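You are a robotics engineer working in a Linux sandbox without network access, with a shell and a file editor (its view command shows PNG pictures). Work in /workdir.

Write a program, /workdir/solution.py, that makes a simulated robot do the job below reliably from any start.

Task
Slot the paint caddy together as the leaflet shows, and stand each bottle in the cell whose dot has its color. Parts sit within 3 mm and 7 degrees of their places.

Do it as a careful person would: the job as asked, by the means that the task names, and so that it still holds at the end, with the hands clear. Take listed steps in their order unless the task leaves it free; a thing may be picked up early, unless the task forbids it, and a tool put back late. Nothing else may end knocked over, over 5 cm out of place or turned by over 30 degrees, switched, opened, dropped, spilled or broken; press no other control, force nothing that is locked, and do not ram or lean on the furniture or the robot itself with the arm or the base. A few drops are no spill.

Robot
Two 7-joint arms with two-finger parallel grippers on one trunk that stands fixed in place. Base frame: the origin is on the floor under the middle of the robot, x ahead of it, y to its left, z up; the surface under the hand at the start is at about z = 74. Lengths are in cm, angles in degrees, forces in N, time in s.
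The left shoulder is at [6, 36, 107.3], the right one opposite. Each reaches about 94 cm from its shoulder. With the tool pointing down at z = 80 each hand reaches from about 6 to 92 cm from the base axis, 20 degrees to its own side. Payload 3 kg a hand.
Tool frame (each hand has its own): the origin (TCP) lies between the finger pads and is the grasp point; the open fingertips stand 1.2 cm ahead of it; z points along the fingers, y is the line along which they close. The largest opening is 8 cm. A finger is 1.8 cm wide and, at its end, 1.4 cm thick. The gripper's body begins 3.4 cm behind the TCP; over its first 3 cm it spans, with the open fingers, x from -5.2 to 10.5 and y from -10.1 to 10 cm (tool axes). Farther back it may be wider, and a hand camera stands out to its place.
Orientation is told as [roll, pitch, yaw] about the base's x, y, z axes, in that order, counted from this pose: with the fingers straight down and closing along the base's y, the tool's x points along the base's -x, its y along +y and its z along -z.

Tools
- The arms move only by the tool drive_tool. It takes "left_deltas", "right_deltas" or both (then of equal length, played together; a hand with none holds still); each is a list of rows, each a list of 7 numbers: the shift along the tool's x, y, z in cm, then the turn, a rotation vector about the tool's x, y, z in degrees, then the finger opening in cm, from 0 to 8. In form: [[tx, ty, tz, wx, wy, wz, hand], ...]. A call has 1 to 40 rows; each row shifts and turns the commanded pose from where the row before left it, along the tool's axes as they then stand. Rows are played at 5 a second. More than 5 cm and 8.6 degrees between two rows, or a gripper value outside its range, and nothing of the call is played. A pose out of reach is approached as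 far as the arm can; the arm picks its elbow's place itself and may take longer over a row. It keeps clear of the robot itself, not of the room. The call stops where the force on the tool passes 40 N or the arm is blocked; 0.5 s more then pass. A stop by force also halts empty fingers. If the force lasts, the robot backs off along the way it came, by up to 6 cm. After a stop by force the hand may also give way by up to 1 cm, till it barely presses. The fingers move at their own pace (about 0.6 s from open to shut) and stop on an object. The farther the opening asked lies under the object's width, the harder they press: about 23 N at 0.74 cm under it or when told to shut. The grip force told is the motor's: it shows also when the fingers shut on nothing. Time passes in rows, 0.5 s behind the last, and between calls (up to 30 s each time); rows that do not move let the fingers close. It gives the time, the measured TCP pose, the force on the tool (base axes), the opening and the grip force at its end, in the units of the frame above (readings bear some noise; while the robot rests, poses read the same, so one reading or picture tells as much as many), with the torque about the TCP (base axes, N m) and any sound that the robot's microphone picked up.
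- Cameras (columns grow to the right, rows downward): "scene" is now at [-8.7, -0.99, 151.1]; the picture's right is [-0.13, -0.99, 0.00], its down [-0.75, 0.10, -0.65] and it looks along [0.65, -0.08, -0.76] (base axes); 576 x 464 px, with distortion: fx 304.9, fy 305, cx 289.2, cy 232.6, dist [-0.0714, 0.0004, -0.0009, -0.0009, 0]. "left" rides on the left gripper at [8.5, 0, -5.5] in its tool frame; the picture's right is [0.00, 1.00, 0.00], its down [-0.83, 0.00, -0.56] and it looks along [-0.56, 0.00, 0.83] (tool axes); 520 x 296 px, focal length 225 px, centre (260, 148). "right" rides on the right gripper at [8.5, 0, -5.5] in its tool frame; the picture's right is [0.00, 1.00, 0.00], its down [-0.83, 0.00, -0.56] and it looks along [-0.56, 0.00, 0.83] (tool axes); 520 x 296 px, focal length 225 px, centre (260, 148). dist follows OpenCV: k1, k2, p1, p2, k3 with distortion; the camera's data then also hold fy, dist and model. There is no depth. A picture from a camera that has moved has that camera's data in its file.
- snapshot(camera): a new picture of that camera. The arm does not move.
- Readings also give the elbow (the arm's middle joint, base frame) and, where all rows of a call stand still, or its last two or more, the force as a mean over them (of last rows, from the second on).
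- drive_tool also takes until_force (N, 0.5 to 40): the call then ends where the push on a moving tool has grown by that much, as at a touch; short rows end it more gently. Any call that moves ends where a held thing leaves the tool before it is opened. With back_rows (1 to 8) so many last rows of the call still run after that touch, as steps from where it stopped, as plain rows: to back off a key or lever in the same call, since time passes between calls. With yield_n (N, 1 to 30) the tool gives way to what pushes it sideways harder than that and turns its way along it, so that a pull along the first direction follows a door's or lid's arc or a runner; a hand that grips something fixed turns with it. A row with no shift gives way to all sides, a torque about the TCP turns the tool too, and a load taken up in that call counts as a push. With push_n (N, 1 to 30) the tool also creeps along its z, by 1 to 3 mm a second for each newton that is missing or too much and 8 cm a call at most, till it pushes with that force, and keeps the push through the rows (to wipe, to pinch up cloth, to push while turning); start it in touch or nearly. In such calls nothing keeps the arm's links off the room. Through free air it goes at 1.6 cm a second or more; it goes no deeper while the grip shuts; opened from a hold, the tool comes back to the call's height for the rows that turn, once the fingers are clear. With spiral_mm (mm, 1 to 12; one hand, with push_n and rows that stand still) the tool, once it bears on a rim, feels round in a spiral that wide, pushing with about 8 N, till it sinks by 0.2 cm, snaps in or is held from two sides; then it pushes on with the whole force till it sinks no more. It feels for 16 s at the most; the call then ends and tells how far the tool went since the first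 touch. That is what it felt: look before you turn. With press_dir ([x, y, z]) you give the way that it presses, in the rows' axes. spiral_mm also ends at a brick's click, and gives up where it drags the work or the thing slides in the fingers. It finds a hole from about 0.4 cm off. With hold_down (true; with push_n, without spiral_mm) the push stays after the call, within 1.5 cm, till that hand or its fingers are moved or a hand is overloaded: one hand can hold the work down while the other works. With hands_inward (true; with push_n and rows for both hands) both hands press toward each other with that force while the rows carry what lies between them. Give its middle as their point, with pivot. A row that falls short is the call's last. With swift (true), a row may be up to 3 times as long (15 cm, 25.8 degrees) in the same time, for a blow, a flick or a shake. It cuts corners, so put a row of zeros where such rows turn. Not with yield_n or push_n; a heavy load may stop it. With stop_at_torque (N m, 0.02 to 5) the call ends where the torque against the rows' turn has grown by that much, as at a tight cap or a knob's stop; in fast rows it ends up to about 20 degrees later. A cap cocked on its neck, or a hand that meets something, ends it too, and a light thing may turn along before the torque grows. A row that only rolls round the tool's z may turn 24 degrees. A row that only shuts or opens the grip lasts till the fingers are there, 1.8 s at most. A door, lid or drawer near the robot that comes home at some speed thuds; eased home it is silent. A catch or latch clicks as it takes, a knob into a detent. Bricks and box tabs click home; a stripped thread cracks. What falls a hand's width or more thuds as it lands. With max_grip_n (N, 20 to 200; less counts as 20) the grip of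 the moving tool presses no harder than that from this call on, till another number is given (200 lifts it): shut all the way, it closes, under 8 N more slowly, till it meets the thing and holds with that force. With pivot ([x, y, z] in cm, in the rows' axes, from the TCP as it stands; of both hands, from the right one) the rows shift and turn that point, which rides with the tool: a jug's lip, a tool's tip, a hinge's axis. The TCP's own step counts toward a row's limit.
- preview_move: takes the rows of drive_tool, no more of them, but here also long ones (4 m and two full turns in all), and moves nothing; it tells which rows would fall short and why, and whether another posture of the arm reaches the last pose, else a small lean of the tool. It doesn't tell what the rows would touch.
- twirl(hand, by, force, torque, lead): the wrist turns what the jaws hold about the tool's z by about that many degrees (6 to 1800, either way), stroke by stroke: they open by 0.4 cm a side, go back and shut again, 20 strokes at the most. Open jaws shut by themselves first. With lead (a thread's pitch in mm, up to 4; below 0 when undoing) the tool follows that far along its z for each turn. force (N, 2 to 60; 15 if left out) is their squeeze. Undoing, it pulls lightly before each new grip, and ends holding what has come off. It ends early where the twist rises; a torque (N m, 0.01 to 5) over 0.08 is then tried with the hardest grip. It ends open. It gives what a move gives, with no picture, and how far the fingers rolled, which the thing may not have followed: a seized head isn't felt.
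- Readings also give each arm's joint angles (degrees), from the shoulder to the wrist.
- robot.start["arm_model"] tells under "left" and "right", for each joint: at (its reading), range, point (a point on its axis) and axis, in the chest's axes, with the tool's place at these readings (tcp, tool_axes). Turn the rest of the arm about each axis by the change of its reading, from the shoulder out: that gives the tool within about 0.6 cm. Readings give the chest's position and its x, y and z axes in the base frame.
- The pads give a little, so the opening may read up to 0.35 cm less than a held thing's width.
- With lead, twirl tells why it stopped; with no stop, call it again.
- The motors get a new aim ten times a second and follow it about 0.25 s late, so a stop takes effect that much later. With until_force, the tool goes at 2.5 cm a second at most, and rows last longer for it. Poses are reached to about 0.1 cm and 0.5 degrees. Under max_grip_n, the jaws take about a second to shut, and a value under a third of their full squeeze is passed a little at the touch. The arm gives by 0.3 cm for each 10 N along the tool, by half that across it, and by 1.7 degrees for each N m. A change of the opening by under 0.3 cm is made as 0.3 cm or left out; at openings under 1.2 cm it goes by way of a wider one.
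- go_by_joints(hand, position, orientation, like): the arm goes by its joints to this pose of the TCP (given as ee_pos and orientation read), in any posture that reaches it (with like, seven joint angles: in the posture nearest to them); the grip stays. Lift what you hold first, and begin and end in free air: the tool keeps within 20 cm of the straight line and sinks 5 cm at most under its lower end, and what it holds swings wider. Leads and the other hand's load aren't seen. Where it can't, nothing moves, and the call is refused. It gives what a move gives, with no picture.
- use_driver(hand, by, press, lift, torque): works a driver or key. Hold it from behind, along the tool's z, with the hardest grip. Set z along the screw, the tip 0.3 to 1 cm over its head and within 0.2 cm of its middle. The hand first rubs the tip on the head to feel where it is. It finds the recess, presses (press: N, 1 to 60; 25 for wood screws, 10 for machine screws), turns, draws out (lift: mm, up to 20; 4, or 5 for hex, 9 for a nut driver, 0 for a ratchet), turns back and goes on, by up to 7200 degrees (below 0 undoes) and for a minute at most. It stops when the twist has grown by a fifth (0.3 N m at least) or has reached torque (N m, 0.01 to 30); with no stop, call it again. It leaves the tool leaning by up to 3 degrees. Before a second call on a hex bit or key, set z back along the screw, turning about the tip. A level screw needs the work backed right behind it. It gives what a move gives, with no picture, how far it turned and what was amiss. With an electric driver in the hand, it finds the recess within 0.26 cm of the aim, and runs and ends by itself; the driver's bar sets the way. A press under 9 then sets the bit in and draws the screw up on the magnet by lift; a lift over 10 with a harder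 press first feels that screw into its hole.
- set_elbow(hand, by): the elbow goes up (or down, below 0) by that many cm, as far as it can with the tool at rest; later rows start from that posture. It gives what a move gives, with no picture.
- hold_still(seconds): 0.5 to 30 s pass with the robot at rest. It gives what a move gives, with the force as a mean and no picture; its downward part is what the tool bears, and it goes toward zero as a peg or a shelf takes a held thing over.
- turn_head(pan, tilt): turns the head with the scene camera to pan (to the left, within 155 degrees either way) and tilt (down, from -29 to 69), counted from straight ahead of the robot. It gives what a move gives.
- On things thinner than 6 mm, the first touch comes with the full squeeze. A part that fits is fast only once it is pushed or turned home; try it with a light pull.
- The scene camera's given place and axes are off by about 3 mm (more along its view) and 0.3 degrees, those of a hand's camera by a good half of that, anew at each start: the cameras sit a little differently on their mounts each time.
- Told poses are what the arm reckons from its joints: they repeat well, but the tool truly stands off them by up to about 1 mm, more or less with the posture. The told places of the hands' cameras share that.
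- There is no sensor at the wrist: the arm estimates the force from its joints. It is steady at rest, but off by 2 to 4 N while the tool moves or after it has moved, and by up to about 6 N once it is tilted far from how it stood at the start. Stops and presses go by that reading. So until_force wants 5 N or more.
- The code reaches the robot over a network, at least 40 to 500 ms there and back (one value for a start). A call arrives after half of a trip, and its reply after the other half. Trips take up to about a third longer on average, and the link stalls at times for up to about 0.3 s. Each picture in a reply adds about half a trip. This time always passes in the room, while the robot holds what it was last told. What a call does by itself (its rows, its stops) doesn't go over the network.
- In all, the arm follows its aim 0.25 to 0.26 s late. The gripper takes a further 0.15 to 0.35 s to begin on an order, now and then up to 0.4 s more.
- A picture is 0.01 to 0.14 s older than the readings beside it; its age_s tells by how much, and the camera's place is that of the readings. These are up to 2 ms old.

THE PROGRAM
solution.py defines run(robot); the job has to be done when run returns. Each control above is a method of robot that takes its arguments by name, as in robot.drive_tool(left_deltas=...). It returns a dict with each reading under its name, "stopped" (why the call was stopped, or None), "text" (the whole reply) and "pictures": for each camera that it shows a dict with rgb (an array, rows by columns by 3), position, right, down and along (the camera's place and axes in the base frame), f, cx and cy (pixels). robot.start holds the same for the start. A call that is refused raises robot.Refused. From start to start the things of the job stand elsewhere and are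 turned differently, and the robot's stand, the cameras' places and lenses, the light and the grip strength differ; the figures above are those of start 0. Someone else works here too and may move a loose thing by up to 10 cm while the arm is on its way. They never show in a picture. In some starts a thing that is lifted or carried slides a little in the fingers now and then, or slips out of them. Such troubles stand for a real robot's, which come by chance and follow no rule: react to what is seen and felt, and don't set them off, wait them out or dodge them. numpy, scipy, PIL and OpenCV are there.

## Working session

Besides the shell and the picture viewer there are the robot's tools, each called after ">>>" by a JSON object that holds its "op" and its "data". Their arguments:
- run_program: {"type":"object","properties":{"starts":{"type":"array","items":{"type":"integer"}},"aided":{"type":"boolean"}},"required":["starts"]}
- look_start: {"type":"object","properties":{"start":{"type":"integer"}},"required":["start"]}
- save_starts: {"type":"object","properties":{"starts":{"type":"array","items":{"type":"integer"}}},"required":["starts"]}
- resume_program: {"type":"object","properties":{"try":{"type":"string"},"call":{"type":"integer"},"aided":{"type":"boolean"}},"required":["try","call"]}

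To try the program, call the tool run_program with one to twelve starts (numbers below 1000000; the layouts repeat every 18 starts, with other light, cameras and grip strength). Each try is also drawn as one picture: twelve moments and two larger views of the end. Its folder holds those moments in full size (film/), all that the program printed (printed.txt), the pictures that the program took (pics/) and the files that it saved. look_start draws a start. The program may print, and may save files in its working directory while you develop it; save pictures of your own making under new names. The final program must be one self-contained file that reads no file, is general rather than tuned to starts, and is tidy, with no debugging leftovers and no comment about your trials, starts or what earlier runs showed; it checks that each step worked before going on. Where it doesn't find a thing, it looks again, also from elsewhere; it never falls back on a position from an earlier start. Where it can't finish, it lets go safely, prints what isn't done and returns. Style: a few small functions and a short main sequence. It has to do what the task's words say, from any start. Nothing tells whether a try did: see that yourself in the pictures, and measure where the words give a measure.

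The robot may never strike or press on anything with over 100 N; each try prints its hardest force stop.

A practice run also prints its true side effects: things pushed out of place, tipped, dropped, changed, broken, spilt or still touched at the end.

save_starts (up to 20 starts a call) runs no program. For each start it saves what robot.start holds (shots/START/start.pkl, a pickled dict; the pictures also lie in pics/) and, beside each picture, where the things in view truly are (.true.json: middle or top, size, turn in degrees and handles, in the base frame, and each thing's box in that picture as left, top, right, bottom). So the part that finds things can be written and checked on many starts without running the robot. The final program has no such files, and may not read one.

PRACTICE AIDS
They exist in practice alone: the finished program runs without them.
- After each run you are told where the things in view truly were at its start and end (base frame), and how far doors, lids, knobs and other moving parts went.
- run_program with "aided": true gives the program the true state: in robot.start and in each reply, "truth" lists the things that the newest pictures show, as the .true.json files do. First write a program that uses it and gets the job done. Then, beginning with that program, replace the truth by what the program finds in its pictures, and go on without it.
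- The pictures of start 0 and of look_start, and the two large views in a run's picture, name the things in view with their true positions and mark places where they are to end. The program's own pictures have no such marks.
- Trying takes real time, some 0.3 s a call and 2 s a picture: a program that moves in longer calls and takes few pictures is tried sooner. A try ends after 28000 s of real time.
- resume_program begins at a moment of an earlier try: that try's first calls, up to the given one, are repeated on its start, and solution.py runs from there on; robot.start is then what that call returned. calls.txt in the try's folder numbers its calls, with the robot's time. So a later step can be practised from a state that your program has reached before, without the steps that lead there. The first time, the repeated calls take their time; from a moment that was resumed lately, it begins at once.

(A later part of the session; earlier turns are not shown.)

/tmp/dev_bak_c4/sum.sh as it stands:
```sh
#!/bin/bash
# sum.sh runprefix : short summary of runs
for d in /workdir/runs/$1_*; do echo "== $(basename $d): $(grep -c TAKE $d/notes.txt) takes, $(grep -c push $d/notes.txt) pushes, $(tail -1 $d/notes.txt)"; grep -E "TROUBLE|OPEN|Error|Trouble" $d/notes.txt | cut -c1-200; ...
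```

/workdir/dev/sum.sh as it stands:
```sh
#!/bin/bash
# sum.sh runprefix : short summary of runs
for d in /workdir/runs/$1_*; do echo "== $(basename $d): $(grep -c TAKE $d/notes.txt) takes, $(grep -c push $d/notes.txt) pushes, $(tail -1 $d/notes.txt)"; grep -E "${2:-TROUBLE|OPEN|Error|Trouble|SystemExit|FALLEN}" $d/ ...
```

View /workdir/v/b.png

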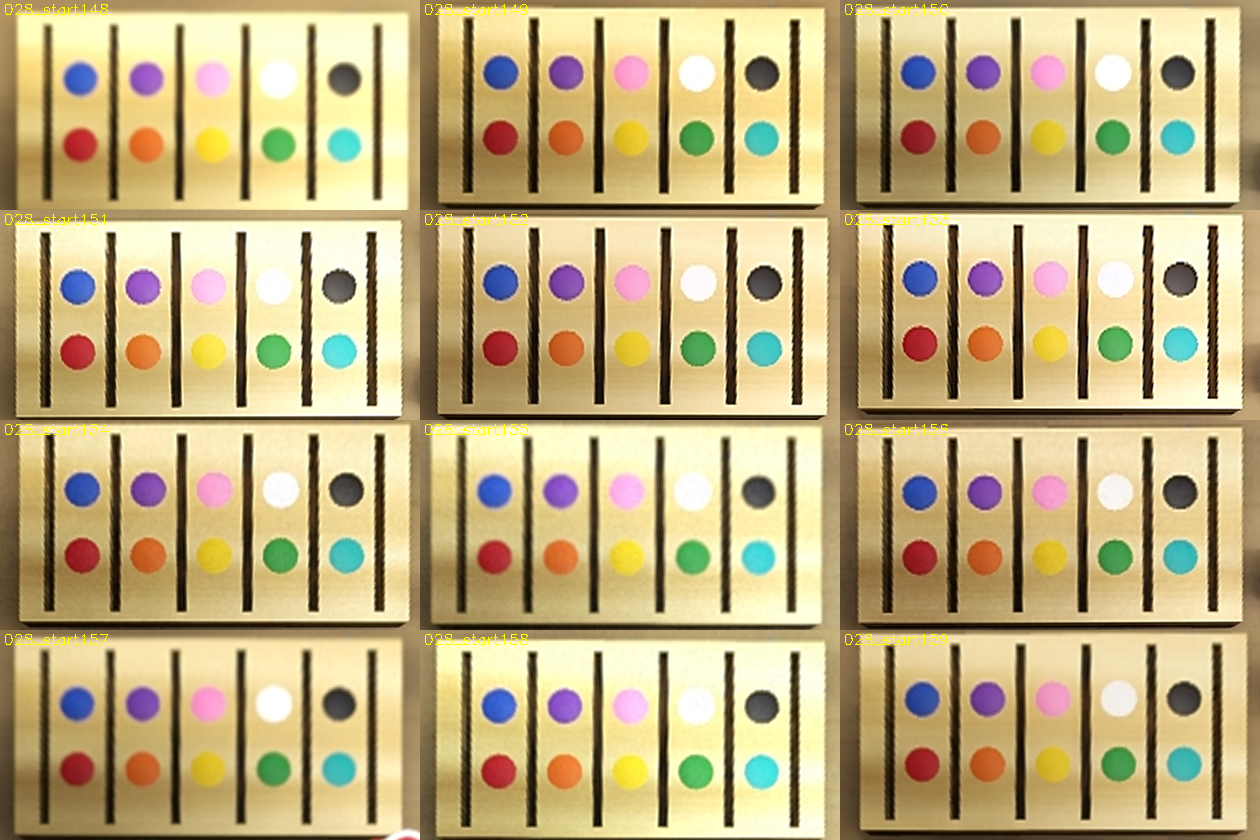

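>>> {"op": "run_program", "data": {"starts": [148,151,152,154,155,160,161,162,163,164,165,166]}}

```text
start 148: the program ran to its end; ended at 868 s after 466 calls; force stops 0; side effects: none; picture: runs/029_start148/film.png
truly, at the start (base frame, cm): short caddy divider middle [61.7, 18.5, 77.7], turned 0.0 degrees; short caddy divider middle [76.7, 18.5, 77.7], turned 0.0 degrees; short caddy divider middle [61.7, 23.0, 77.7], turned 0.0 degrees; short caddy divider middle [76.7, 23.0, 77.7], turned 0.0 degrees; short caddy divider middle [61.7, 27.5, 77.7], turned 0.0 degrees; short caddy divider middle [76.7, 27.5, 77.7], turned 0.0 degrees; long caddy side middle [69.9, 32.0, 77.3], turned 0.0 degrees; long caddy side middle [69.9, 36.5, 77.3], turned 0.0 degrees; caddy handle panel middle [82.4, -3.0, 82.2], turned -90.0 degrees; sealed red acrylic bottle middle [54.2, -7.4, 79.9], turned 157.0 degrees; sealed orange acrylic bottle middle [57.7, -13.0, 79.9], turned -165.0 degrees; sealed yellow acrylic bottle middle [65.3, -39.5, 79.9], turned -160.0 degrees; sealed green acrylic bottle middle [75.7, -35.1, 79.9], turned -114.0 degrees; sealed teal acrylic bottle middle [78.3, -27.5, 79.9], turned 80.0 degrees; sealed blue acrylic bottle middle [84.3, -21.5, 79.9], turned 73.0 degrees; sealed purple acrylic bottle middle [92.2, -31.1, 75.7], turned -87.0 degrees
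truly, at the end (base frame, cm): short caddy divider middle [69.4, -6.6, 78.3], turned 0.0 degrees; short caddy divider middle [69.4, -11.0, 78.3], turned 0.0 degrees; short caddy divider middle [69.4, 2.2, 78.3], turned 0.0 degrees; short caddy divider middle [69.4, -2.2, 78.3], turned 0.0 degrees; short caddy divider middle [69.4, 11.0, 78.3], turned 0.0 degrees; short caddy divider middle [69.4, 6.6, 78.3], turned 0.0 degrees; long caddy side middle [73.8, 0.0, 78.7], turned -90.0 degrees; long caddy side middle [65.0, 0.0, 78.7], turned -90.0 degrees; caddy handle panel middle [69.4, 0.0, 83.6], turned -90.0 degrees; sealed red acrylic bottle middle [67.2, 8.9, 81.3], turned -143.0 degrees; sealed orange acrylic bottle middle [67.3, 4.3, 81.3], turned 105.0 degrees; sealed yellow acrylic bottle middle [67.3, 0.1, 81.3], turned 170.0 degrees; sealed green acrylic bottle middle [67.3, -4.4, 81.3], turned -174.0 degrees; sealed teal acrylic bottle middle [67.3, -8.8, 81.3], turned -130.0 degrees; sealed blue acrylic bottle middle [71.5, 8.9, 81.3], turned 74.0 degrees; sealed purple acrylic bottle middle [71.7, 4.5, 81.3], turned -93.0 degrees
The caddy is built, and each bottle stands in the cell of its colour.

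start 151: the program ran to its end; ended at 1236 s after 643 calls; force stops 0; side effects: none; picture: runs/029_start151/film.png
truly, at the start (base frame, cm): short caddy divider middle [66.7, 13.5, 77.7], turned 0.0 degrees; short caddy divider middle [81.7, 13.5, 77.7], turned 0.0 degrees; short caddy divider middle [66.7, 18.0, 77.7], turned 0.0 degrees; short caddy divider middle [81.7, 18.0, 77.7], turned 0.0 degrees; short caddy divider middle [66.7, 22.5, 77.7], turned 0.0 degrees; short caddy divider middle [81.7, 22.5, 77.7], turned 0.0 degrees; long caddy side middle [74.9, 27.0, 77.3], turned 0.0 degrees; long caddy side middle [74.9, 31.5, 77.3], turned 0.0 degrees; caddy handle panel middle [87.4, -8.0, 82.2], turned -90.0 degrees; sealed red acrylic bottle middle [58.5, -1.2, 79.9], turned -16.0 degrees; sealed orange acrylic bottle middle [69.1, -29.3, 79.9], turned 126.0 degrees; sealed yellow acrylic bottle middle [76.1, -52.1, 75.7], turned -177.0 degrees; sealed green acrylic bottle middle [65.8, -43.5, 79.9], turned 86.0 degrees; sealed teal acrylic bottle middle [87.9, -26.5, 79.9], turned -11.0 degrees; sealed blue acrylic bottle middle [63.9, -16.0, 79.9], turned -163.0 degrees; sealed purple acrylic bottle middle [80.8, -22.7, 79.9], turned -58.0 degrees
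truly, at the end (base frame, cm): short caddy divider middle [74.7, -16.1, 78.3], turned -180.0 degrees; short caddy divider middle [74.7, -11.7, 78.3], turned 0.0 degrees; short caddy divider middle [74.6, -2.9, 78.3], turned -180.0 degrees; short caddy divider middle [74.7, -7.3, 78.3], turned 0.0 degrees; short caddy divider middle [74.5, 5.9, 78.3], turned 0.0 degrees; short caddy divider middle [74.6, 1.5, 78.3], turned 0.0 degrees; long caddy side middle [79.0, -5.1, 78.7], turned -89.0 degrees; long caddy side middle [70.3, -5.1, 78.7], turned -89.0 degrees; caddy handle panel middle [74.6, -5.2, 83.6], turned -89.0 degrees; sealed red acrylic bottle middle [72.2, 3.6, 81.3], turned -12.0 degrees; sealed orange acrylic bottle middle [72.5, -0.8, 81.3], turned 96.0 degrees; sealed yellow acrylic bottle middle [72.5, -5.1, 81.3], turned -138.0 degrees; sealed green acrylic bottle middle [72.5, -9.5, 81.3], turned 57.0 degrees; sealed teal acrylic bottle middle [72.6, -13.9, 81.3], turned -11.0 degrees; sealed blue acrylic bottle middle [76.7, 3.7, 81.3], turned 138.0 degrees; sealed purple acrylic bottle middle [76.8, -0.7, 81.3], turned -118.0 degrees
The caddy is built, and each bottle stands in the cell of its colour.

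start 152: the program ran to its end; ended at 963 s after 499 calls; force stops 0; side effects: none; picture: runs/029_start152/film.png
truly, at the start (base frame, cm): short caddy divider middle [51.7, 13.5, 77.7], turned 0.0 degrees; short caddy divider middle [66.7, 13.5, 77.7], turned 0.0 degrees; short caddy divider middle [51.7, 18.0, 77.7], turned 0.0 degrees; short caddy divider middle [66.7, 18.0, 77.7], turned 0.0 degrees; short caddy divider middle [51.7, 22.5, 77.7], turned 0.0 degrees; short caddy divider middle [66.7, 22.5, 77.7], turned 0.0 degrees; long caddy side middle [59.9, 27.0, 77.3], turned 0.0 degrees; long caddy side middle [59.9, 31.5, 77.3], turned 0.0 degrees; caddy handle panel middle [72.4, -8.0, 82.2], turned -90.0 degrees; sealed red acrylic bottle middle [56.7, -34.2, 79.9], turned -179.0 degrees; sealed orange acrylic bottle middle [48.9, -26.8, 79.9], turned 110.0 degrees; sealed yellow acrylic bottle middle [49.1, -52.8, 75.7], turned 177.0 degrees; sealed green acrylic bottle middle [65.2, -44.7, 79.9], turned -30.0 degrees; sealed teal acrylic bottle middle [73.9, -33.0, 79.9], turned 58.0 degrees; sealed blue acrylic bottle middle [70.4, -27.0, 79.9], turned -67.0 degrees; sealed purple acrylic bottle middle [66.6, -37.8, 79.9], turned 86.0 degrees
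truly, at the end (base frame, cm): short caddy divider middle [59.4, -11.5, 78.3], turned -180.0 degrees; short caddy divider middle [59.4, -15.9, 78.3], turned 0.0 degrees; short caddy divider middle [59.4, -2.7, 78.3], turned -180.0 degrees; short caddy divider middle [59.4, -7.1, 78.3], turned 0.0 degrees; short caddy divider middle [59.4, 6.1, 78.3], turned 0.0 degrees; short caddy divider middle [59.4, 1.7, 78.3], turned 0.0 degrees; long caddy side middle [63.8, -4.9, 78.7], turned 90.0 degrees; long caddy side middle [55.0, -4.9, 78.7], turned -90.0 degrees; caddy handle panel middle [59.4, -4.9, 83.6], turned -90.0 degrees; sealed red acrylic bottle middle [57.1, 3.8, 81.3], turned -89.0 degrees; sealed orange acrylic bottle middle [57.1, -0.4, 81.3], turned -130.0 degrees; sealed yellow acrylic bottle middle [57.3, -4.9, 81.3], turned -15.0 degrees; sealed green acrylic bottle middle [57.4, -9.3, 81.3], turned -89.0 degrees; sealed teal acrylic bottle middle [57.3, -13.9, 81.3], turned -152.0 degrees; sealed blue acrylic bottle middle [61.6, 3.9, 81.3], turned -123.0 degrees; sealed purple acrylic bottle middle [61.6, -0.5, 81.3], turned 26.0 degrees
The caddy is built, and each bottle stands in the cell of its colour.

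start 154: the program ran to its end; ended at 1670 s after 787 calls; force stops 0; side effects: none; picture: runs/029_start154/film.png
truly, at the start (base frame, cm): short caddy divider middle [61.7, 13.5, 77.7], turned 0.0 degrees; short caddy divider middle [76.7, 13.5, 77.7], turned 0.0 degrees; short caddy divider middle [61.7, 18.0, 77.7], turned 0.0 degrees; short caddy divider middle [76.7, 18.0, 77.7], turned 0.0 degrees; short caddy divider middle [61.7, 22.5, 77.7], turned 0.0 degrees; short caddy divider middle [76.7, 22.5, 77.7], turned 0.0 degrees; long caddy side middle [69.9, 27.0, 77.3], turned 0.0 degrees; long caddy side middle [69.9, 31.5, 77.3], turned 0.0 degrees; caddy handle panel middle [82.4, -8.0, 82.2], turned -90.0 degrees; sealed red acrylic bottle middle [55.5, -4.0, 79.9], turned 84.0 degrees; sealed orange acrylic bottle middle [57.6, -29.8, 79.9], turned 100.0 degrees; sealed yellow acrylic bottle middle [84.1, -38.6, 79.9], turned -104.0 degrees; sealed green acrylic bottle middle [64.4, -52.1, 75.7], turned -179.0 degrees; sealed teal acrylic bottle middle [82.4, -33.0, 79.9], turned 23.0 degrees; sealed blue acrylic bottle middle [74.2, -23.6, 79.9], turned 141.0 degrees; sealed purple acrylic bottle middle [73.4, -31.2, 79.9], turned -51.0 degrees
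truly, at the end (base frame, cm): short caddy divider middle [69.6, -11.7, 78.3], turned 0.0 degrees; short caddy divider middle [69.6, -16.1, 78.3], turned 0.0 degrees; short caddy divider middle [69.6, -2.9, 78.3], turned -180.0 degrees; short caddy divider middle [69.6, -7.3, 78.3], turned -180.0 degrees; short caddy divider middle [69.6, 5.9, 78.3], turned 0.0 degrees; short caddy divider middle [69.6, 1.5, 78.3], turned 0.0 degrees; long caddy side middle [74.0, -5.1, 78.7], turned 90.0 degrees; long caddy side middle [65.2, -5.1, 78.7], turned -90.0 degrees; caddy handle panel middle [69.6, -5.1, 83.6], turned -90.0 degrees; sealed red acrylic bottle middle [67.3, 3.6, 81.3], turned 144.0 degrees; sealed orange acrylic bottle middle [67.4, -0.7, 81.3], turned -152.0 degrees; sealed yellow acrylic bottle middle [67.4, -5.1, 81.3], turned -134.0 degrees; sealed green acrylic bottle middle [67.3, -9.6, 81.3], turned 6.0 degrees; sealed teal acrylic bottle middle [67.3, -13.8, 81.3], turned 83.0 degrees; sealed blue acrylic bottle middle [71.8, 3.6, 81.3], turned 111.0 degrees; sealed purple acrylic bottle middle [71.7, -0.8, 81.3], turned 58.0 degrees
The caddy is built, and each bottle stands in the cell of its colour.

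start 155: the program ran to its end; ended at 1400 s after 706 calls; force stops 0; side effects: none; picture: runs/029_start155/film.png
truly, at the start (base frame, cm): short caddy divider middle [61.7, 23.5, 77.7], turned 0.0 degrees; short caddy divider middle [76.7, 23.5, 77.7], turned 0.0 degrees; short caddy divider middle [61.7, 28.0, 77.7], turned 0.0 degrees; short caddy divider middle [76.7, 28.0, 77.7], turned 0.0 degrees; short caddy divider middle [61.7, 32.5, 77.7], turned 0.0 degrees; short caddy divider middle [76.7, 32.5, 77.7], turned 0.0 degrees; long caddy side middle [69.9, 37.0, 77.3], turned 0.0 degrees; long caddy side middle [69.9, 41.5, 77.3], turned 0.0 degrees; caddy handle panel middle [82.4, 2.0, 82.2], turned -90.0 degrees; sealed red acrylic bottle middle [57.3, 6.6, 79.9], turned 101.0 degrees; sealed orange acrylic bottle middle [59.4, -14.0, 79.9], turned -86.0 degrees; sealed yellow acrylic bottle middle [79.1, -42.4, 75.7], turned 177.0 degrees; sealed green acrylic bottle middle [65.2, -33.6, 79.9], turned 9.0 degrees; sealed teal acrylic bottle middle [57.8, -21.4, 79.9], turned 142.0 degrees; sealed blue acrylic bottle middle [92.1, -24.8, 75.7], turned 92.0 degrees; sealed purple acrylic bottle middle [57.6, -3.7, 79.9], turned 115.0 degrees
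truly, at the end (base frame, cm): short caddy divider middle [69.5, -1.6, 78.3], turned -1.0 degrees; short caddy divider middle [69.4, -6.0, 78.3], turned -1.0 degrees; short caddy divider middle [69.6, 7.2, 78.3], turned 179.0 degrees; short caddy divider middle [69.6, 2.8, 78.3], turned 179.0 degrees; short caddy divider middle [69.8, 16.0, 78.3], turned -1.0 degrees; short caddy divider middle [69.7, 11.6, 78.3], turned 179.0 degrees; long caddy side middle [74.0, 4.9, 78.7], turned -91.0 degrees; long caddy side middle [65.2, 5.0, 78.7], turned -91.0 degrees; caddy handle panel middle [69.6, 5.0, 83.6], turned -91.0 degrees; sealed red acrylic bottle middle [67.5, 13.8, 81.3], turned 10.0 degrees; sealed orange acrylic bottle middle [67.5, 9.4, 81.3], turned 11.0 degrees; sealed yellow acrylic bottle middle [67.6, 5.1, 81.3], turned -86.0 degrees; sealed green acrylic bottle middle [67.4, 0.7, 81.3], turned -57.0 degrees; sealed teal acrylic bottle middle [67.3, -3.7, 81.3], turned -95.0 degrees; sealed blue acrylic bottle middle [71.8, 13.7, 81.3], turned 131.0 degrees; sealed purple acrylic bottle middle [71.9, 9.3, 81.3], turned -128.0 degrees
The caddy is built, and each bottle stands in the cell of its colour.

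start 160: the program ran to its end; ended at 1001 s after 477 calls; force stops 0; side effects: none; picture: runs/029_start160/film.png
truly, at the start (base frame, cm): short caddy divider middle [46.7, 13.5, 77.7], turned 0.0 degrees; short caddy divider middle [61.7, 13.5, 77.7], turned 0.0 degrees; short caddy divider middle [46.7, 18.0, 77.7], turned 0.0 degrees; short caddy divider middle [61.7, 18.0, 77.7], turned 0.0 degrees; short caddy divider middle [46.7, 22.5, 77.7], turned 0.0 degrees; short caddy divider middle [61.7, 22.5, 77.7], turned 0.0 degrees; long caddy side middle [54.9, 27.0, 77.3], turned 0.0 degrees; long caddy side middle [54.9, 31.5, 77.3], turned 0.0 degrees; caddy handle panel middle [67.4, -8.0, 82.2], turned -90.0 degrees; sealed red acrylic bottle middle [39.4, -31.5, 79.9], turned 99.0 degrees; sealed orange acrylic bottle middle [43.7, -23.1, 79.9], turned -27.0 degrees; sealed yellow acrylic bottle middle [55.5, -40.5, 79.9], turned 180.0 degrees; sealed green acrylic bottle middle [47.1, -42.3, 79.9], turned 40.0 degrees; sealed teal acrylic bottle middle [64.9, -35.7, 79.9], turned 1.0 degrees; sealed blue acrylic bottle middle [65.4, -27.0, 79.9], turned -67.0 degrees; sealed purple acrylic bottle middle [40.0, -7.4, 79.9], turned -43.0 degrees
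truly, at the end (base frame, cm): short caddy divider middle [54.3, -11.6, 78.3], turned -180.0 degrees; short caddy divider middle [54.3, -16.0, 78.3], turned -180.0 degrees; short caddy divider middle [54.3, -2.8, 78.3], turned -180.0 degrees; short caddy divider middle [54.3, -7.2, 78.3], turned 0.0 degrees; short caddy divider middle [54.3, 1.6, 78.3], turned 0.0 degrees; short caddy divider middle [54.3, 6.0, 78.3], turned 0.0 degrees; long caddy side middle [58.7, -4.9, 78.7], turned -90.0 degrees; long caddy side middle [50.0, -5.0, 78.7], turned 90.0 degrees; caddy handle panel middle [54.3, -5.0, 83.6], turned -90.0 degrees; sealed red acrylic bottle middle [52.1, 3.9, 81.3], turned -141.0 degrees; sealed orange acrylic bottle middle [52.1, -0.5, 81.3], turned 63.0 degrees; sealed yellow acrylic bottle middle [52.2, -5.0, 81.3], turned 150.0 degrees; sealed green acrylic bottle middle [52.2, -9.3, 81.3], turned 10.0 degrees; sealed teal acrylic bottle middle [52.1, -13.8, 81.3], turned 151.0 degrees; sealed blue acrylic bottle middle [56.5, 3.8, 81.3], turned -97.0 degrees; sealed purple acrylic bottle middle [56.7, -0.6, 81.3], turned -133.0 degrees
The caddy is built, and each bottle stands in the cell of its colour.

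start 161: the program ran to its end; ended at 913 s after 490 calls; force stops 0; side effects: none; picture: runs/029_start161/film.png
truly, at the start (base frame, cm): short caddy divider middle [51.7, 23.5, 77.7], turned 0.0 degrees; short caddy divider middle [66.7, 23.5, 77.7], turned 0.0 degrees; short caddy divider middle [51.7, 28.0, 77.7], turned 0.0 degrees; short caddy divider middle [66.7, 28.0, 77.7], turned 0.0 degrees; short caddy divider middle [51.7, 32.5, 77.7], turned 0.0 degrees; short caddy divider middle [66.7, 32.5, 77.7], turned 0.0 degrees; long caddy side middle [59.9, 37.0, 77.3], turned 0.0 degrees; long caddy side middle [59.9, 41.5, 77.3], turned 0.0 degrees; caddy handle panel middle [72.4, 2.0, 82.2], turned -90.0 degrees; sealed red acrylic bottle middle [44.4, -7.0, 79.9], turned 3.0 degrees; sealed orange acrylic bottle middle [47.6, -15.1, 79.9], turned 130.0 degrees; sealed yellow acrylic bottle middle [59.4, -33.8, 79.9], turned -153.0 degrees; sealed green acrylic bottle middle [70.6, -28.7, 79.9], turned -55.0 degrees; sealed teal acrylic bottle middle [69.5, -22.9, 79.9], turned -109.0 degrees; sealed blue acrylic bottle middle [45.5, 3.3, 79.9], turned 51.0 degrees; sealed purple acrylic bottle middle [63.4, -21.2, 79.9], turned -51.0 degrees
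truly, at the end (base frame, cm): short caddy divider middle [59.4, -1.6, 78.3], turned -180.0 degrees; short caddy divider middle [59.5, -6.0, 78.3], turned 0.0 degrees; short caddy divider middle [59.4, 7.2, 78.3], turned 0.0 degrees; short caddy divider middle [59.4, 2.8, 78.3], turned 0.0 degrees; short caddy divider middle [59.4, 11.6, 78.3], turned 0.0 degrees; short caddy divider middle [59.4, 16.0, 78.3], turned 0.0 degrees; long caddy side middle [63.8, 5.0, 78.7], turned 90.0 degrees; long caddy side middle [55.0, 4.9, 78.7], turned -90.0 degrees; caddy handle panel middle [59.4, 4.9, 83.6], turned -90.0 degrees; sealed red acrylic bottle middle [57.1, 13.8, 81.3], turned 63.0 degrees; sealed orange acrylic bottle middle [57.4, 9.4, 81.3], turned 10.0 degrees; sealed yellow acrylic bottle middle [57.3, 5.0, 81.3], turned 117.0 degrees; sealed green acrylic bottle middle [57.3, 0.6, 81.3], turned -115.0 degrees; sealed teal acrylic bottle middle [57.2, -3.9, 81.3], turned 41.0 degrees; sealed blue acrylic bottle middle [61.6, 13.7, 81.3], turned 172.0 degrees; sealed purple acrylic bottle middle [61.7, 9.3, 81.3], turned -81.0 degrees
The caddy is built, and each bottle stands in the cell of its colour.

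start 162: the program ran to its end; ended at 930 s after 460 calls; force stops 0; side effects: none; picture: runs/029_start162/film.png
truly, at the start (base frame, cm): short caddy divider middle [46.7, 18.5, 77.7], turned 0.0 degrees; short caddy divider middle [61.7, 18.5, 77.7], turned 0.0 degrees; short caddy divider middle [46.7, 23.0, 77.7], turned 0.0 degrees; short caddy divider middle [61.7, 23.0, 77.7], turned 0.0 degrees; short caddy divider middle [46.7, 27.5, 77.7], turned 0.0 degrees; short caddy divider middle [61.7, 27.5, 77.7], turned 0.0 degrees; long caddy side middle [54.9, 32.0, 77.3], turned 0.0 degrees; long caddy side middle [54.9, 36.5, 77.3], turned 0.0 degrees; caddy handle panel middle [67.4, -3.0, 82.2], turned -90.0 degrees; sealed orange acrylic bottle middle [44.4, -19.0, 79.9], turned -86.0 degrees; sealed yellow acrylic bottle middle [45.8, -46.2, 79.0], turned -1.0 degrees; sealed green acrylic bottle middle [62.1, -45.3, 79.0], turned -7.0 degrees; sealed blue acrylic bottle middle [77.8, -32.7, 75.7], turned -91.0 degrees; sealed purple acrylic bottle middle [64.3, -32.0, 79.9], turned 13.0 degrees; sealed pink acrylic bottle middle [42.3, -4.6, 79.9], turned 179.0 degrees; sealed white acrylic bottle middle [50.7, -18.0, 79.9], turned -81.0 degrees
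truly, at the end (base frame, cm): short caddy divider middle [54.4, -6.6, 78.3], turned 0.0 degrees; short caddy divider middle [54.4, -11.0, 78.3], turned 0.0 degrees; short caddy divider middle [54.4, -2.2, 78.3], turned 0.0 degrees; short caddy divider middle [54.4, 2.2, 78.3], turned 0.0 degrees; short caddy divider middle [54.4, 6.6, 78.3], turned 0.0 degrees; short caddy divider middle [54.4, 11.0, 78.3], turned 0.0 degrees; long caddy side middle [58.8, 0.0, 78.7], turned 90.0 degrees; long caddy side middle [50.0, 0.0, 78.7], turned -90.0 degrees; caddy handle panel middle [54.4, 0.0, 83.6], turned -90.0 degrees; sealed red acrylic bottle middle [52.2, 8.9, 81.3], turned 171.0 degrees; sealed orange acrylic bottle middle [52.1, 4.6, 81.3], turned 3.0 degrees; sealed yellow acrylic bottle middle [52.3, 0.1, 81.3], turned -31.0 degrees; sealed green acrylic bottle middle [52.2, -4.4, 81.3], turned -38.0 degrees; sealed teal acrylic bottle middle [52.2, -8.7, 81.3], turned -145.0 degrees; sealed blue acrylic bottle middle [56.7, 8.8, 81.3], turned 56.0 degrees; sealed purple acrylic bottle middle [56.6, 4.5, 81.3], turned -48.0 degrees
The caddy is built, and each bottle stands in the cell of its colour.

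start 163: the program ran to its end; ended at 1356 s after 628 calls; force stops 0; side effects: caddy pink on the floor; picture: runs/029_start163/film.png
truly, at the start (base frame, cm): short caddy divider middle [61.7, 13.5, 77.7], turned 0.0 degrees; short caddy divider middle [76.7, 13.5, 77.7], turned 0.0 degrees; short caddy divider middle [61.7, 18.0, 77.7], turned 0.0 degrees; short caddy divider middle [76.7, 18.0, 77.7], turned 0.0 degrees; short caddy divider middle [61.7, 22.5, 77.7], turned 0.0 degrees; short caddy divider middle [76.7, 22.5, 77.7], turned 0.0 degrees; long caddy side middle [69.9, 27.0, 77.3], turned 0.0 degrees; long caddy side middle [69.9, 31.5, 77.3], turned 0.0 degrees; caddy handle panel middle [82.4, -8.0, 82.2], turned -90.0 degrees; sealed red acrylic bottle middle [63.1, -36.4, 79.9], turned -140.0 degrees; sealed orange acrylic bottle middle [59.4, -24.0, 79.9], turned -86.0 degrees; sealed yellow acrylic bottle middle [61.6, -51.6, 75.7], turned -179.0 degrees; sealed green acrylic bottle middle [55.6, -38.8, 79.9], turned -178.0 degrees; sealed teal acrylic bottle middle [53.1, -24.5, 79.9], turned 75.0 degrees; sealed blue acrylic bottle middle [83.8, -32.7, 79.9], turned -166.0 degrees; sealed purple acrylic bottle middle [84.1, -26.7, 79.9], turned 97.0 degrees
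truly, at the end (base frame, cm): short caddy divider middle [69.5, -16.0, 78.3], turned 0.0 degrees; short caddy divider middle [69.5, -11.6, 78.3], turned 0.0 degrees; short caddy divider middle [69.5, -7.2, 78.3], turned -180.0 degrees; short caddy divider middle [69.4, -2.8, 78.3], turned 0.0 degrees; short caddy divider middle [69.4, 1.6, 78.3], turned 0.0 degrees; short caddy divider middle [69.4, 6.0, 78.3], turned 0.0 degrees; long caddy side middle [73.9, -5.0, 78.7], turned -90.0 degrees; long caddy side middle [65.1, -5.1, 78.7], turned -90.0 degrees; caddy handle panel middle [69.5, -5.0, 83.6], turned -90.0 degrees; sealed red acrylic bottle middle [67.2, 3.8, 81.3], turned -19.0 degrees; sealed orange acrylic bottle middle [67.2, -0.6, 81.3], turned 64.0 degrees; sealed yellow acrylic bottle middle [67.3, -5.2, 81.3], turned -71.0 degrees; sealed green acrylic bottle middle [67.3, -9.4, 81.3], turned -58.0 degrees; sealed teal acrylic bottle middle [67.4, -13.9, 81.3], turned 84.0 degrees; sealed blue acrylic bottle middle [71.8, 3.8, 81.3], turned -160.0 degrees; sealed purple acrylic bottle middle [71.9, -0.6, 81.3], turned -53.0 degrees
Not done: still to go into the caddy are {'bottle': 1}
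The last troubles: no bottle can be reached; no bottle can be reached; no bottle can be reached

start 164: the program ran to its end; ended at 1014 s after 532 calls; force stops 0; side effects: none; picture: runs/029_start164/film.png
truly, at the start (base frame, cm): short caddy divider middle [51.7, 13.5, 77.7], turned 0.0 degrees; short caddy divider middle [66.7, 13.5, 77.7], turned 0.0 degrees; short caddy divider middle [51.7, 18.0, 77.7], turned 0.0 degrees; short caddy divider middle [66.7, 18.0, 77.7], turned 0.0 degrees; short caddy divider middle [51.7, 22.5, 77.7], turned 0.0 degrees; short caddy divider middle [66.7, 22.5, 77.7], turned 0.0 degrees; long caddy side middle [59.9, 27.0, 77.3], turned 0.0 degrees; long caddy side middle [59.9, 31.5, 77.3], turned 0.0 degrees; caddy handle panel middle [72.4, -8.0, 82.2], turned -90.0 degrees; sealed red acrylic bottle middle [43.2, -3.7, 79.9], turned 123.0 degrees; sealed orange acrylic bottle middle [53.2, -23.9, 79.9], turned 124.0 degrees; sealed yellow acrylic bottle middle [58.0, -52.4, 79.0], turned 38.0 degrees; sealed green acrylic bottle middle [62.0, -52.6, 75.7], turned 180.0 degrees; sealed teal acrylic bottle middle [81.1, -33.6, 75.7], turned 90.0 degrees; sealed blue acrylic bottle middle [48.5, -10.9, 79.9], turned 11.0 degrees; sealed purple acrylic bottle middle [47.6, -31.2, 79.9], turned 85.0 degrees
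truly, at the end (base frame, cm): short caddy divider middle [59.6, -11.7, 78.3], turned -180.0 degrees; short caddy divider middle [59.6, -16.1, 78.3], turned -180.0 degrees; short caddy divider middle [59.6, -2.9, 78.3], turned -180.0 degrees; short caddy divider middle [59.6, -7.3, 78.3], turned -180.0 degrees; short caddy divider middle [59.6, 5.9, 78.3], turned 0.0 degrees; short caddy divider middle [59.6, 1.5, 78.3], turned 0.0 degrees; long caddy side middle [64.0, -5.1, 78.7], turned 90.0 degrees; long caddy side middle [55.2, -5.1, 78.7], turned -90.0 degrees; caddy handle panel middle [59.6, -5.0, 83.6], turned -90.0 degrees; sealed red acrylic bottle middle [57.2, 3.7, 81.3], turned -177.0 degrees; sealed orange acrylic bottle middle [57.5, -0.7, 81.3], turned 64.0 degrees; sealed yellow acrylic bottle middle [57.4, -5.1, 81.3], turned 8.0 degrees; sealed green acrylic bottle middle [57.4, -9.4, 81.3], turned 22.0 degrees; sealed teal acrylic bottle middle [57.4, -13.9, 81.3], turned -34.0 degrees; sealed blue acrylic bottle middle [61.9, 3.8, 81.3], turned 11.0 degrees; sealed purple acrylic bottle middle [61.8, -0.6, 81.3], turned 24.0 degrees
The caddy is built, and each bottle stands in the cell of its colour.

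start 165: the program ran to its end; ended at 921 s after 427 calls; force stops 0; side effects: none; picture: runs/029_start165/film.png
truly, at the start (base frame, cm): short caddy divider middle [61.7, 8.5, 77.7], turned 0.0 degrees; short caddy divider middle [76.7, 8.5, 77.7], turned 0.0 degrees; short caddy divider middle [61.7, 13.0, 77.7], turned 0.0 degrees; short caddy divider middle [76.7, 13.0, 77.7], turned 0.0 degrees; short caddy divider middle [61.7, 17.5, 77.7], turned 0.0 degrees; short caddy divider middle [76.7, 17.5, 77.7], turned 0.0 degrees; long caddy side middle [69.9, 22.0, 77.3], turned 0.0 degrees; long caddy side middle [69.9, 26.5, 77.3], turned 0.0 degrees; caddy handle panel middle [82.4, -13.0, 82.2], turned -90.0 degrees; sealed red acrylic bottle middle [55.9, -28.8, 79.9], turned -66.0 degrees; sealed orange acrylic bottle middle [58.4, -22.5, 79.9], turned 30.0 degrees; sealed yellow acrylic bottle middle [81.5, -45.6, 79.9], turned -132.0 degrees; sealed green acrylic bottle middle [68.3, -54.0, 79.0], turned -95.0 degrees; sealed teal acrylic bottle middle [80.4, -39.2, 79.9], turned -96.0 degrees; sealed blue acrylic bottle middle [80.9, -30.6, 79.9], turned 52.0 degrees; sealed purple acrylic bottle middle [72.9, -40.3, 79.9], turned 29.0 degrees
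truly, at the end (base frame, cm): short caddy divider middle [69.4, -16.6, 78.3], turned 180.0 degrees; short caddy divider middle [69.4, -21.0, 78.3], turned -180.0 degrees; short caddy divider middle [69.4, -7.8, 78.3], turned 0.0 degrees; short caddy divider middle [69.4, -12.2, 78.3], turned 0.0 degrees; short caddy divider middle [69.4, 1.0, 78.3], turned 0.0 degrees; short caddy divider middle [69.4, -3.4, 78.3], turned 0.0 degrees; long caddy side middle [73.8, -10.0, 78.7], turned -90.0 degrees; long caddy side middle [65.0, -10.0, 78.7], turned -90.0 degrees; caddy handle panel middle [69.4, -10.0, 83.6], turned -90.0 degrees; sealed red acrylic bottle middle [67.2, -1.1, 81.3], turned 24.0 degrees; sealed orange acrylic bottle middle [67.2, -5.6, 81.3], turned 149.0 degrees; sealed yellow acrylic bottle middle [67.2, -10.0, 81.3], turned -162.0 degrees; sealed green acrylic bottle middle [67.2, -14.4, 81.3], turned -125.0 degrees; sealed teal acrylic bottle middle [67.3, -18.8, 81.3], turned -156.0 degrees; sealed blue acrylic bottle middle [71.6, -1.2, 81.3], turned 21.0 degrees; sealed purple acrylic bottle middle [71.6, -5.6, 81.3], turned -2.0 degrees
The caddy is built, and each bottle stands in the cell of its colour.

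start 166: the program ran to its end; ended at 852 s after 446 calls; force stops 0; side effects: none; picture: runs/029_start166/film.png
truly, at the start (base frame, cm): short caddy divider middle [61.7, 18.5, 77.7], turned 0.0 degrees; short caddy divider middle [76.7, 18.5, 77.7], turned 0.0 degrees; short caddy divider middle [61.7, 23.0, 77.7], turned 0.0 degrees; short caddy divider middle [76.7, 23.0, 77.7], turned 0.0 degrees; short caddy divider middle [61.7, 27.5, 77.7], turned 0.0 degrees; short caddy divider middle [76.7, 27.5, 77.7], turned 0.0 degrees; long caddy side middle [69.9, 32.0, 77.3], turned 0.0 degrees; long caddy side middle [69.9, 36.5, 77.3], turned 0.0 degrees; caddy handle panel middle [82.4, -3.0, 82.2], turned -90.0 degrees; sealed red acrylic bottle middle [54.2, -7.4, 79.9], turned 157.0 degrees; sealed orange acrylic bottle middle [57.7, -13.0, 79.9], turned -165.0 degrees; sealed yellow acrylic bottle middle [65.3, -39.5, 79.9], turned -160.0 degrees; sealed green acrylic bottle middle [75.7, -35.1, 79.9], turned -114.0 degrees; sealed teal acrylic bottle middle [78.3, -27.5, 79.9], turned 80.0 degrees; sealed blue acrylic bottle middle [84.3, -21.5, 79.9], turned 73.0 degrees; sealed purple acrylic bottle middle [92.2, -31.1, 75.7], turned -87.0 degrees
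truly, at the end (base frame, cm): short caddy divider middle [69.5, -6.6, 78.3], turned 0.0 degrees; short caddy divider middle [69.6, -11.0, 78.3], turned 0.0 degrees; short caddy divider middle [69.5, 2.2, 78.3], turned 0.0 degrees; short caddy divider middle [69.5, -2.2, 78.3], turned 0.0 degrees; short caddy divider middle [69.5, 11.0, 78.3], turned 0.0 degrees; short caddy divider middle [69.5, 6.6, 78.3], turned 0.0 degrees; long caddy side middle [73.9, 0.0, 78.7], turned -90.0 degrees; long caddy side middle [65.1, 0.0, 78.7], turned -90.0 degrees; caddy handle panel middle [69.5, 0.0, 83.6], turned -90.0 degrees; sealed red acrylic bottle middle [67.2, 8.8, 81.3], turned -143.0 degrees; sealed orange acrylic bottle middle [67.3, 4.3, 81.3], turned 105.0 degrees; sealed yellow acrylic bottle middle [67.4, 0.1, 81.3], turned 171.0 degrees; sealed green acrylic bottle middle [67.4, -4.4, 81.3], turned -174.0 degrees; sealed teal acrylic bottle middle [67.4, -8.8, 81.3], turned 81.0 degrees; sealed blue acrylic bottle middle [71.7, 8.9, 81.3], turned 73.0 degrees; sealed purple acrylic bottle middle [71.7, 4.4, 81.3], turned -92.0 degrees
The caddy is built, and each bottle stands in the cell of its colour.
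```

```bash
cd /workdir && cp dev/final_a.py solution.py; bash dev/sum.sh 029; echo; grep -n -B14 -A12 -m1 TROUBLE runs/029_start163/notes.txt | cut -c1-230
```

```text
== 029_start148: 21 takes, 20 pushes, [466 868] wall 713 cpu 59
[466 868] OPEN 0
== 029_start151: 25 takes, 21 pushes, [643 1236] wall 934 cpu 94
[105 234] TROUBLE the divider slipped out of the fingers
[137 288] TAKE divider FALLEN [3.9  8.33 2.78] left cost 4.7 grip [  0.   0.   5.   0. -12.   0.] 0.6 pick [ -0. -12.   0.  -0.] p
[379 740] TROUBLE the bottle slipped out of the fingers
[643 1236] OPEN 0
== 029_start152: 23 takes, 19 pushes, [499 963] wall 797 cpu 60
[499 963] OPEN 0
== 029_start154: 28 takes, 20 pushes, [787 1670] wall 1147 cpu 143
[200 431] TROUBLE the side slipped out of the fingers
[265 570] TROUBLE the side slipped out of the fingers
[380 810] TROUBLE the bottle slipped out of the fingers
[421 900] TROUBLE the bottle slipped out of the fingers
[497 1056] TROUBLE the bottle slipped out of the fingers
[560 1187] TROUBLE the bottle slipped out of the fingers
[687 1450] TROUBLE the bottle slipped out of the fingers
[787 1670] OPEN 0
== 029_start155: 26 takes, 23 pushes, [706 1400] wall 1054 cpu 84
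[56 107] TAKE bottle FALLEN [ 22.6  -29.8   -0.66] right cost 16.9 grip [ -0.   0.   4. 151.  -0. -98.] 3.4 pick [  1. -26.   0. 1
[574 1135] TROUBLE no bottle can be reached
[606 1197] TAKE bottle FALLEN [  3.84 -27.98   3.45] right cost 5.5 grip [ 0.  0.  9.  0. -0.  0.] 2.5 pick [ 0. -0.  0. 71.] put 
[706 1400] OPEN 0
== 029_start160: 21 takes, 19 pushes, [477 1001] wall 780 cpu 53
[477 1001] OPEN 0
== 029_start161: 21 takes, 19 pushes, [490 913] wall 683 cpu 57
[375 701] TROUBLE the left hand did not get where it should
[490 913] OPEN 0
== 029_start162: 21 takes, 20 pushes, [460 930] wall 746 cpu 60
[460 930] OPEN 0
== 029_start163: 23 takes, 19 pushes, [628 1356] wall 1190 cpu 220
[238 493] TROUBLE the bottle slipped out of the fingers
[363 797] TROUBLE the bottle slipped out of the fingers
[554 1202] TROUBLE no bottle can be reached
[588 1269] TROUBLE no bottle can be reached
[622 1339] TROUBLE no bottle can be reached
[628 1356] OPEN 1
== 029_start164: 24 takes, 19 pushes, [532 1014] wall 871 cpu 62
[532 1014] OPEN 0
== 029_start165: 19 takes, 19 pushes, [427 921] wall 729 cpu 51
[427 921] OPEN 0
== 029_start166: 21 takes, 19 pushes, [446 852] wall 734 cpu 59
[446 852] OPEN 0

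101-[211 440]   confirm [ 0.  0. -0. -0. -0.  0.] 0.68
102-[211 440] TAKE handle  [13.1  -3.03  5.85] right cost 6.6 grip [ -4.   0.  14.   0. -24.   0.] 0.6 pick [24.  0. -0. 90.] put [24.  0. -0. 91.] 76.4
103-[216 453]   seen [ 0.27 -0.15  0.09 -0.   -0.   -0.19] 0.65 
104-[220 459]   grip [-0.   -0.02  0.02 -0.03 -0.01  0.05] 0.58 
105-[223 467]   caddy [ 0.15 -0.11  0.05 -0.09 -0.01 -0.44] 0.78 n 961
106-[223 467]   track [-0.08  0.  ] [ 0.    0.01  0.11  0.08  0.31 -0.1 ] 0.44 0.69 
107-[225 469]   caddy [-0.01  0.04  0.05 -0.04  0.02  0.01] 0.74 n 1052
108-[225 469]   track [-0.08  0.  ] [ 0.    0.01  0.11  0.08  0.3  -0.11] 0.33 0.51 
109-[227 475]   push [0. 0. 0.] True left 0.14 [0.1, -1.7, 1.7]
110-[231 481]   caddy [ 0.02 -0.02  0.04 -0.05 -0.05 -0.  ] 0.70 n 714
111-[231 481]   confirm [ 0.  0. -0. -0.  0.  0.] 0.56
112-[231 481] TAKE bottle  [-16.28  -8.23   3.49] right cost 4.2 grip [ 0.  0.  9.  0. 12.  0.] 2.5 pick [-12.   0.   0.  90.] put [-0. 12.  0.  0.] 76.3
113-[233 485]   seen [ 0.   -0.07  0.13  0.    0.   -0.  ] 0.62 
114-[237 491]   grip [-0.06  0.03 -0.07  0.31 -0.16 -0.  ] 2.5 
115:[238 493] TROUBLE the bottle slipped out of the fingers
116-[271 557] find_caddy [69.48 -5.01 76.39] 0.73
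117-[271 557] loose b0.79 b0.79 b0.79 b0.77 b0.78 b0.75 b0.75 b0.59 b0.71
118-[271 557] accept bottle 0.30 0.25 0.21
119-[271 557] accept bottle 0.28 0.25 0.24
120-[271 557] accept bottle 0.32 0.27 0.26
121-[271 557] accept bottle 0.32 0.31 0.30
122-[271 557] find_caddy [69.48 -5.01 76.39] 0.73
123-[271 557]   caddy [-0.    0.    0.09  0.   -0.01  0.01] 0.73 n 11834
124-[271 557] seats 0.64 0.57 0.57 0.63 0.61 0.64 0.72 0.71 0.65
125-[271 557] paints [(9, -16, -19), (4, 4, -19), (6, -10, -19), (1, 15, -22), (0, 14, -28), (8, -14, -34), (5, -6, -31), (3, -4, -17), (7, -8, -46)] [0.18 0.15 0.08 0.14 0.06 0.12 0.04 0.04 0.14]
126-[302 647] find_caddy [69.48 -5.02 76.4 ] 0.73
127-[302 647] loose b0.83 b0.81 b0.82 b0.81 b0.80 b0.79 b0.80 b0.59 b0.75
```

```bash
cd /workdir && sed -n '127,400p' runs/029_start163/notes.txt | grep -E "TAKE|TROUBLE|found|paints|FALLEN" | cut -c1-200; grep -E "^(23[2-9]|24[0-2]) " runs/029_start163/moves.txt | cut -c1-260; cat dev/t_pic.py; ls runs/029_start163/film
```

```text
[302 647]   found bottle 0.39 [25.16  6.77  0.2 ] [ 0.04 -1.   -0.  ] [ 1.    0.04 -0.01] 
[302 647] paints [(9, -16, -19), (4, 4, -19), (6, -10, -19), (1, 15, -22), (0, 14, -28), (8, -14, -34), (5, -6, -31), (3, -4, -17), (7, -8, -46), (2, 25, 7)] [0.16 0.16 0.08 0.13 0.06 0.13 0.03 0.04 0
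[302 647] TAKE bottle  [ -4.05 -17.37   3.48] right cost 3.7 grip [ 0.  0.  9.  0. 12.  0.] 2.5 pick [-6. 10.  0. 30.] put [-0. 12.  0.  0.] 76.4
[317 706] TAKE bottle  [  3.93 -19.02   3.51] right cost 5.8 grip [ 0.  0.  9.  0. -0.  0.] 2.5 pick [ 0. -0.  0. 60.] put [-0. -0.  0.  0.] 78.5
[334 737] TAKE bottle  [-10.05 -18.98   3.5 ] right cost 3.6 grip [ 0.  0.  9.  0. 12.  0.] 2.5 pick [-6. 10.  0. 30.] put [  0. -12.   0. 180.] 76.3
[352 776] TAKE bottle  [-16.36 -19.48   3.48] right cost 3.4 grip [ 0.  0.  9.  0. 12.  0.] 2.5 pick [-10.   6.   0.  60.] put [ -0. -12.   0. 180.] 76.4
[363 797] TROUBLE the bottle slipped out of the fingers
[399 864]   found bottle 0.62 [-15.33 -10.46   0.42] [-0.5   0.87  0.  ] [-0.87 -0.5  -0.  ] 
[399 864] paints [(1, 15, -22), (0, 14, -28), (8, -14, -34), (5, -6, -31), (7, -8, -46), (2, 25, 7), (9, -15, -10)] [0.14 0.06 0.12 0.04 0.14 0.14 0.23]
[399 864] TAKE bottle  [ 14.65 -21.65   3.47] right cost 7.2 grip [ 0.  0.  9.  0. 12.  0.] 2.5 pick [ -6. -10.   0. 150.] put [-0. 12.  0.  0.] 76.4
[421 929] TAKE bottle  [ 14.35 -27.7    3.49] right cost 6.9 grip [  0.   0.   9.   0. -12.   0.] 2.5 pick [  6. -10.   0.  30.] put [  6. -10.   0.  30.] 78.4
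[436 959] TAKE bottle  [ -6.31 -31.4    3.46] right cost 5.7 grip [ 0.  0.  9.  0. -0.  0.] 2.5 pick [ 0.  0. -0. 30.] put [ -0.  -0.   0. 150.] 78.4
[453 995] TAKE bottle  [-13.88 -33.79   3.43] right cost 5.4 grip [ 0.  0.  9.  0. 12.  0.] 2.5 pick [-10.   6.   0.  60.] put [  0. -12.   0. 180.] 76.4
[471 1034] TAKE bottle  [-15.41 -10.37   0.34] right cost 10.7 grip [ -0.   0.   7.   0. -50.   0.] 3.4 pick [-35. -20.   0. 120.] put [ 43.  25.  -0. 120.] 74.9
[486 1065] TAKE bottle  [-10.   -26.     3.55] right cost 5.3 grip [ 0.  0.  9.  0. -0.  0.] 2.5 pick [ 0. -0.  0. 60.] put [-0.  0.  0. 30.] 78.5
[503 1097] TAKE bottle  [ -7.8  -46.48  -0.5 ] right cost 5.3 grip [ -0.   0.   4.  -0. -90.  -0.] 3.4 pick [ -0.  -0.   0. -88.] put [ 0. -0.  0. 90.] 76.6
[522 1138] TAKE bottle  [ -8.   -28.     0.29] right cost 8.5 grip [ -0.   0.   7.   0. -50.   0.] 3.4 pick [-40.   0.   0.  90.] put [ 43.  25.  -0. 120.] 74.9
[536 1168] TAKE bottle  [ -8.   -28.     3.59] right cost 6.3 grip [  0.   0.   9.   0. -12.   0.] 2.5 pick [12. -0.  0. 90.] put [  0. -12.   0.   0.] 78.4
[554 1202] TROUBLE no bottle can be reached
[588 1269] paints [(2, 25, 7)] [0.14]
[588 1269] TROUBLE no bottle can be reached
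[622 1339] paints [(2, 25, 7)] [0.14]
[622 1339] TROUBLE no bottle can be reached
232 484.6 drive r [53.17, -13.22, 90.29] [0.0, 11.7, 89.7] F [-1.9, -1.4, 0.8] w 4.49 0.0 E [ 20 -29 136] q 23 13 5 128 -16 46 -50  
234 486.7 drive r [53.22, -13.37, 88.09] [-0.1, 12.2, 90.2] F [-0.4, -0.1, 1.1] w 4.49 0.1 E [ 21 -29 136] q 23 16 5 128 -18 44 -49  
235 489.0 drive r [53.24, -13.31, 84.47] [-0.1, 12.2, 90.2] F [-0.2, -0.3, 0.5] w 4.49 0.0 E [ 23 -28 134] q 23 20 4 128 -20 39 -47 {'until_force': 10} 
236 490.8 drive r [53.24, -13.32, 84.48] [-0.2, 12.2, 90.2] F [0.0, -0.3, 0.4] w 2.5 25.7 E [ 23 -28 134] q 23 20 4 128 -20 39 -46  
238 493.1 drive r [53.19, -13.33, 86.44] [-0.1, 12.2, 90.2] F [-1.3, -0.9, -0.5] w 0.0 18.5 E [ 22 -29 135] q 23 18 5 128 -19 42 -48  stopped in row 6 (right hand): the held thing left the tool; the commanded pose is now the measured one
239 494.4 drive l [41.26, 40.08, 108.09] [0.0, 0.3, -0.1] F [1.0, -0.4, 0.9] w 2.16 0.1 E [ -5  36 138] q -4 -35 -3 151 -2 65 -5  heard: thud, thud, thud
240 496.1 drive l [41.33, 40.1, 112.07] [0.0, 0.3, -0.1] F [1.2, -0.9, 2.1] w 2.16 0.1 E [ -6  36 138] q -4 -36 -2 146 -2 71 -5  
241 497.5 drive r [53.19, -13.33, 86.43] [-0.1, 12.2, 90.2] F [-1.2, -0.9, -0.6] w 0.79 0.0 E [ 22 -29 135] q 23 18 5 128 -19 42 -48  
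242 499.2 drive r [53.17, -13.34, 90.44] [-0.1, 12.2, 90.2] F [-0.8, 0.7, -0.7] w 0.79 0.1 E [ 19 -30 136] q 22 13 6 128 -17 46 -50  
import sys; sys.path.insert(0,'dev')
from lib import *
# t_pic.py scale cols run:call ...
ims=[]; labs=[]; C={}
for a in sys.argv[3:]:
    r,n=a.split(':'); 
    if r not in C: C[r]=shots(r)
    n=min(C[r],key=lambda k:abs(k-int(n))); im=C[r][n][1]['rgb'].astype(float)
    ims.append(np.clip(im*(120/max(im.mean(),60)),0,255).astype(np.uint8)); labs.append(f'{r}:{n}')
mont(ims,int(sys.argv[2]),sc=float(sys.argv[1]),labels=labs)
00_0s.png
01_38s.png
02_73s.png
03_154s.png
04_225s.png
05_315s.png
06_434s.png
07_625s.png
08_843s.png
09_1037s.png
10_1214s.png
11_1356s.png
```

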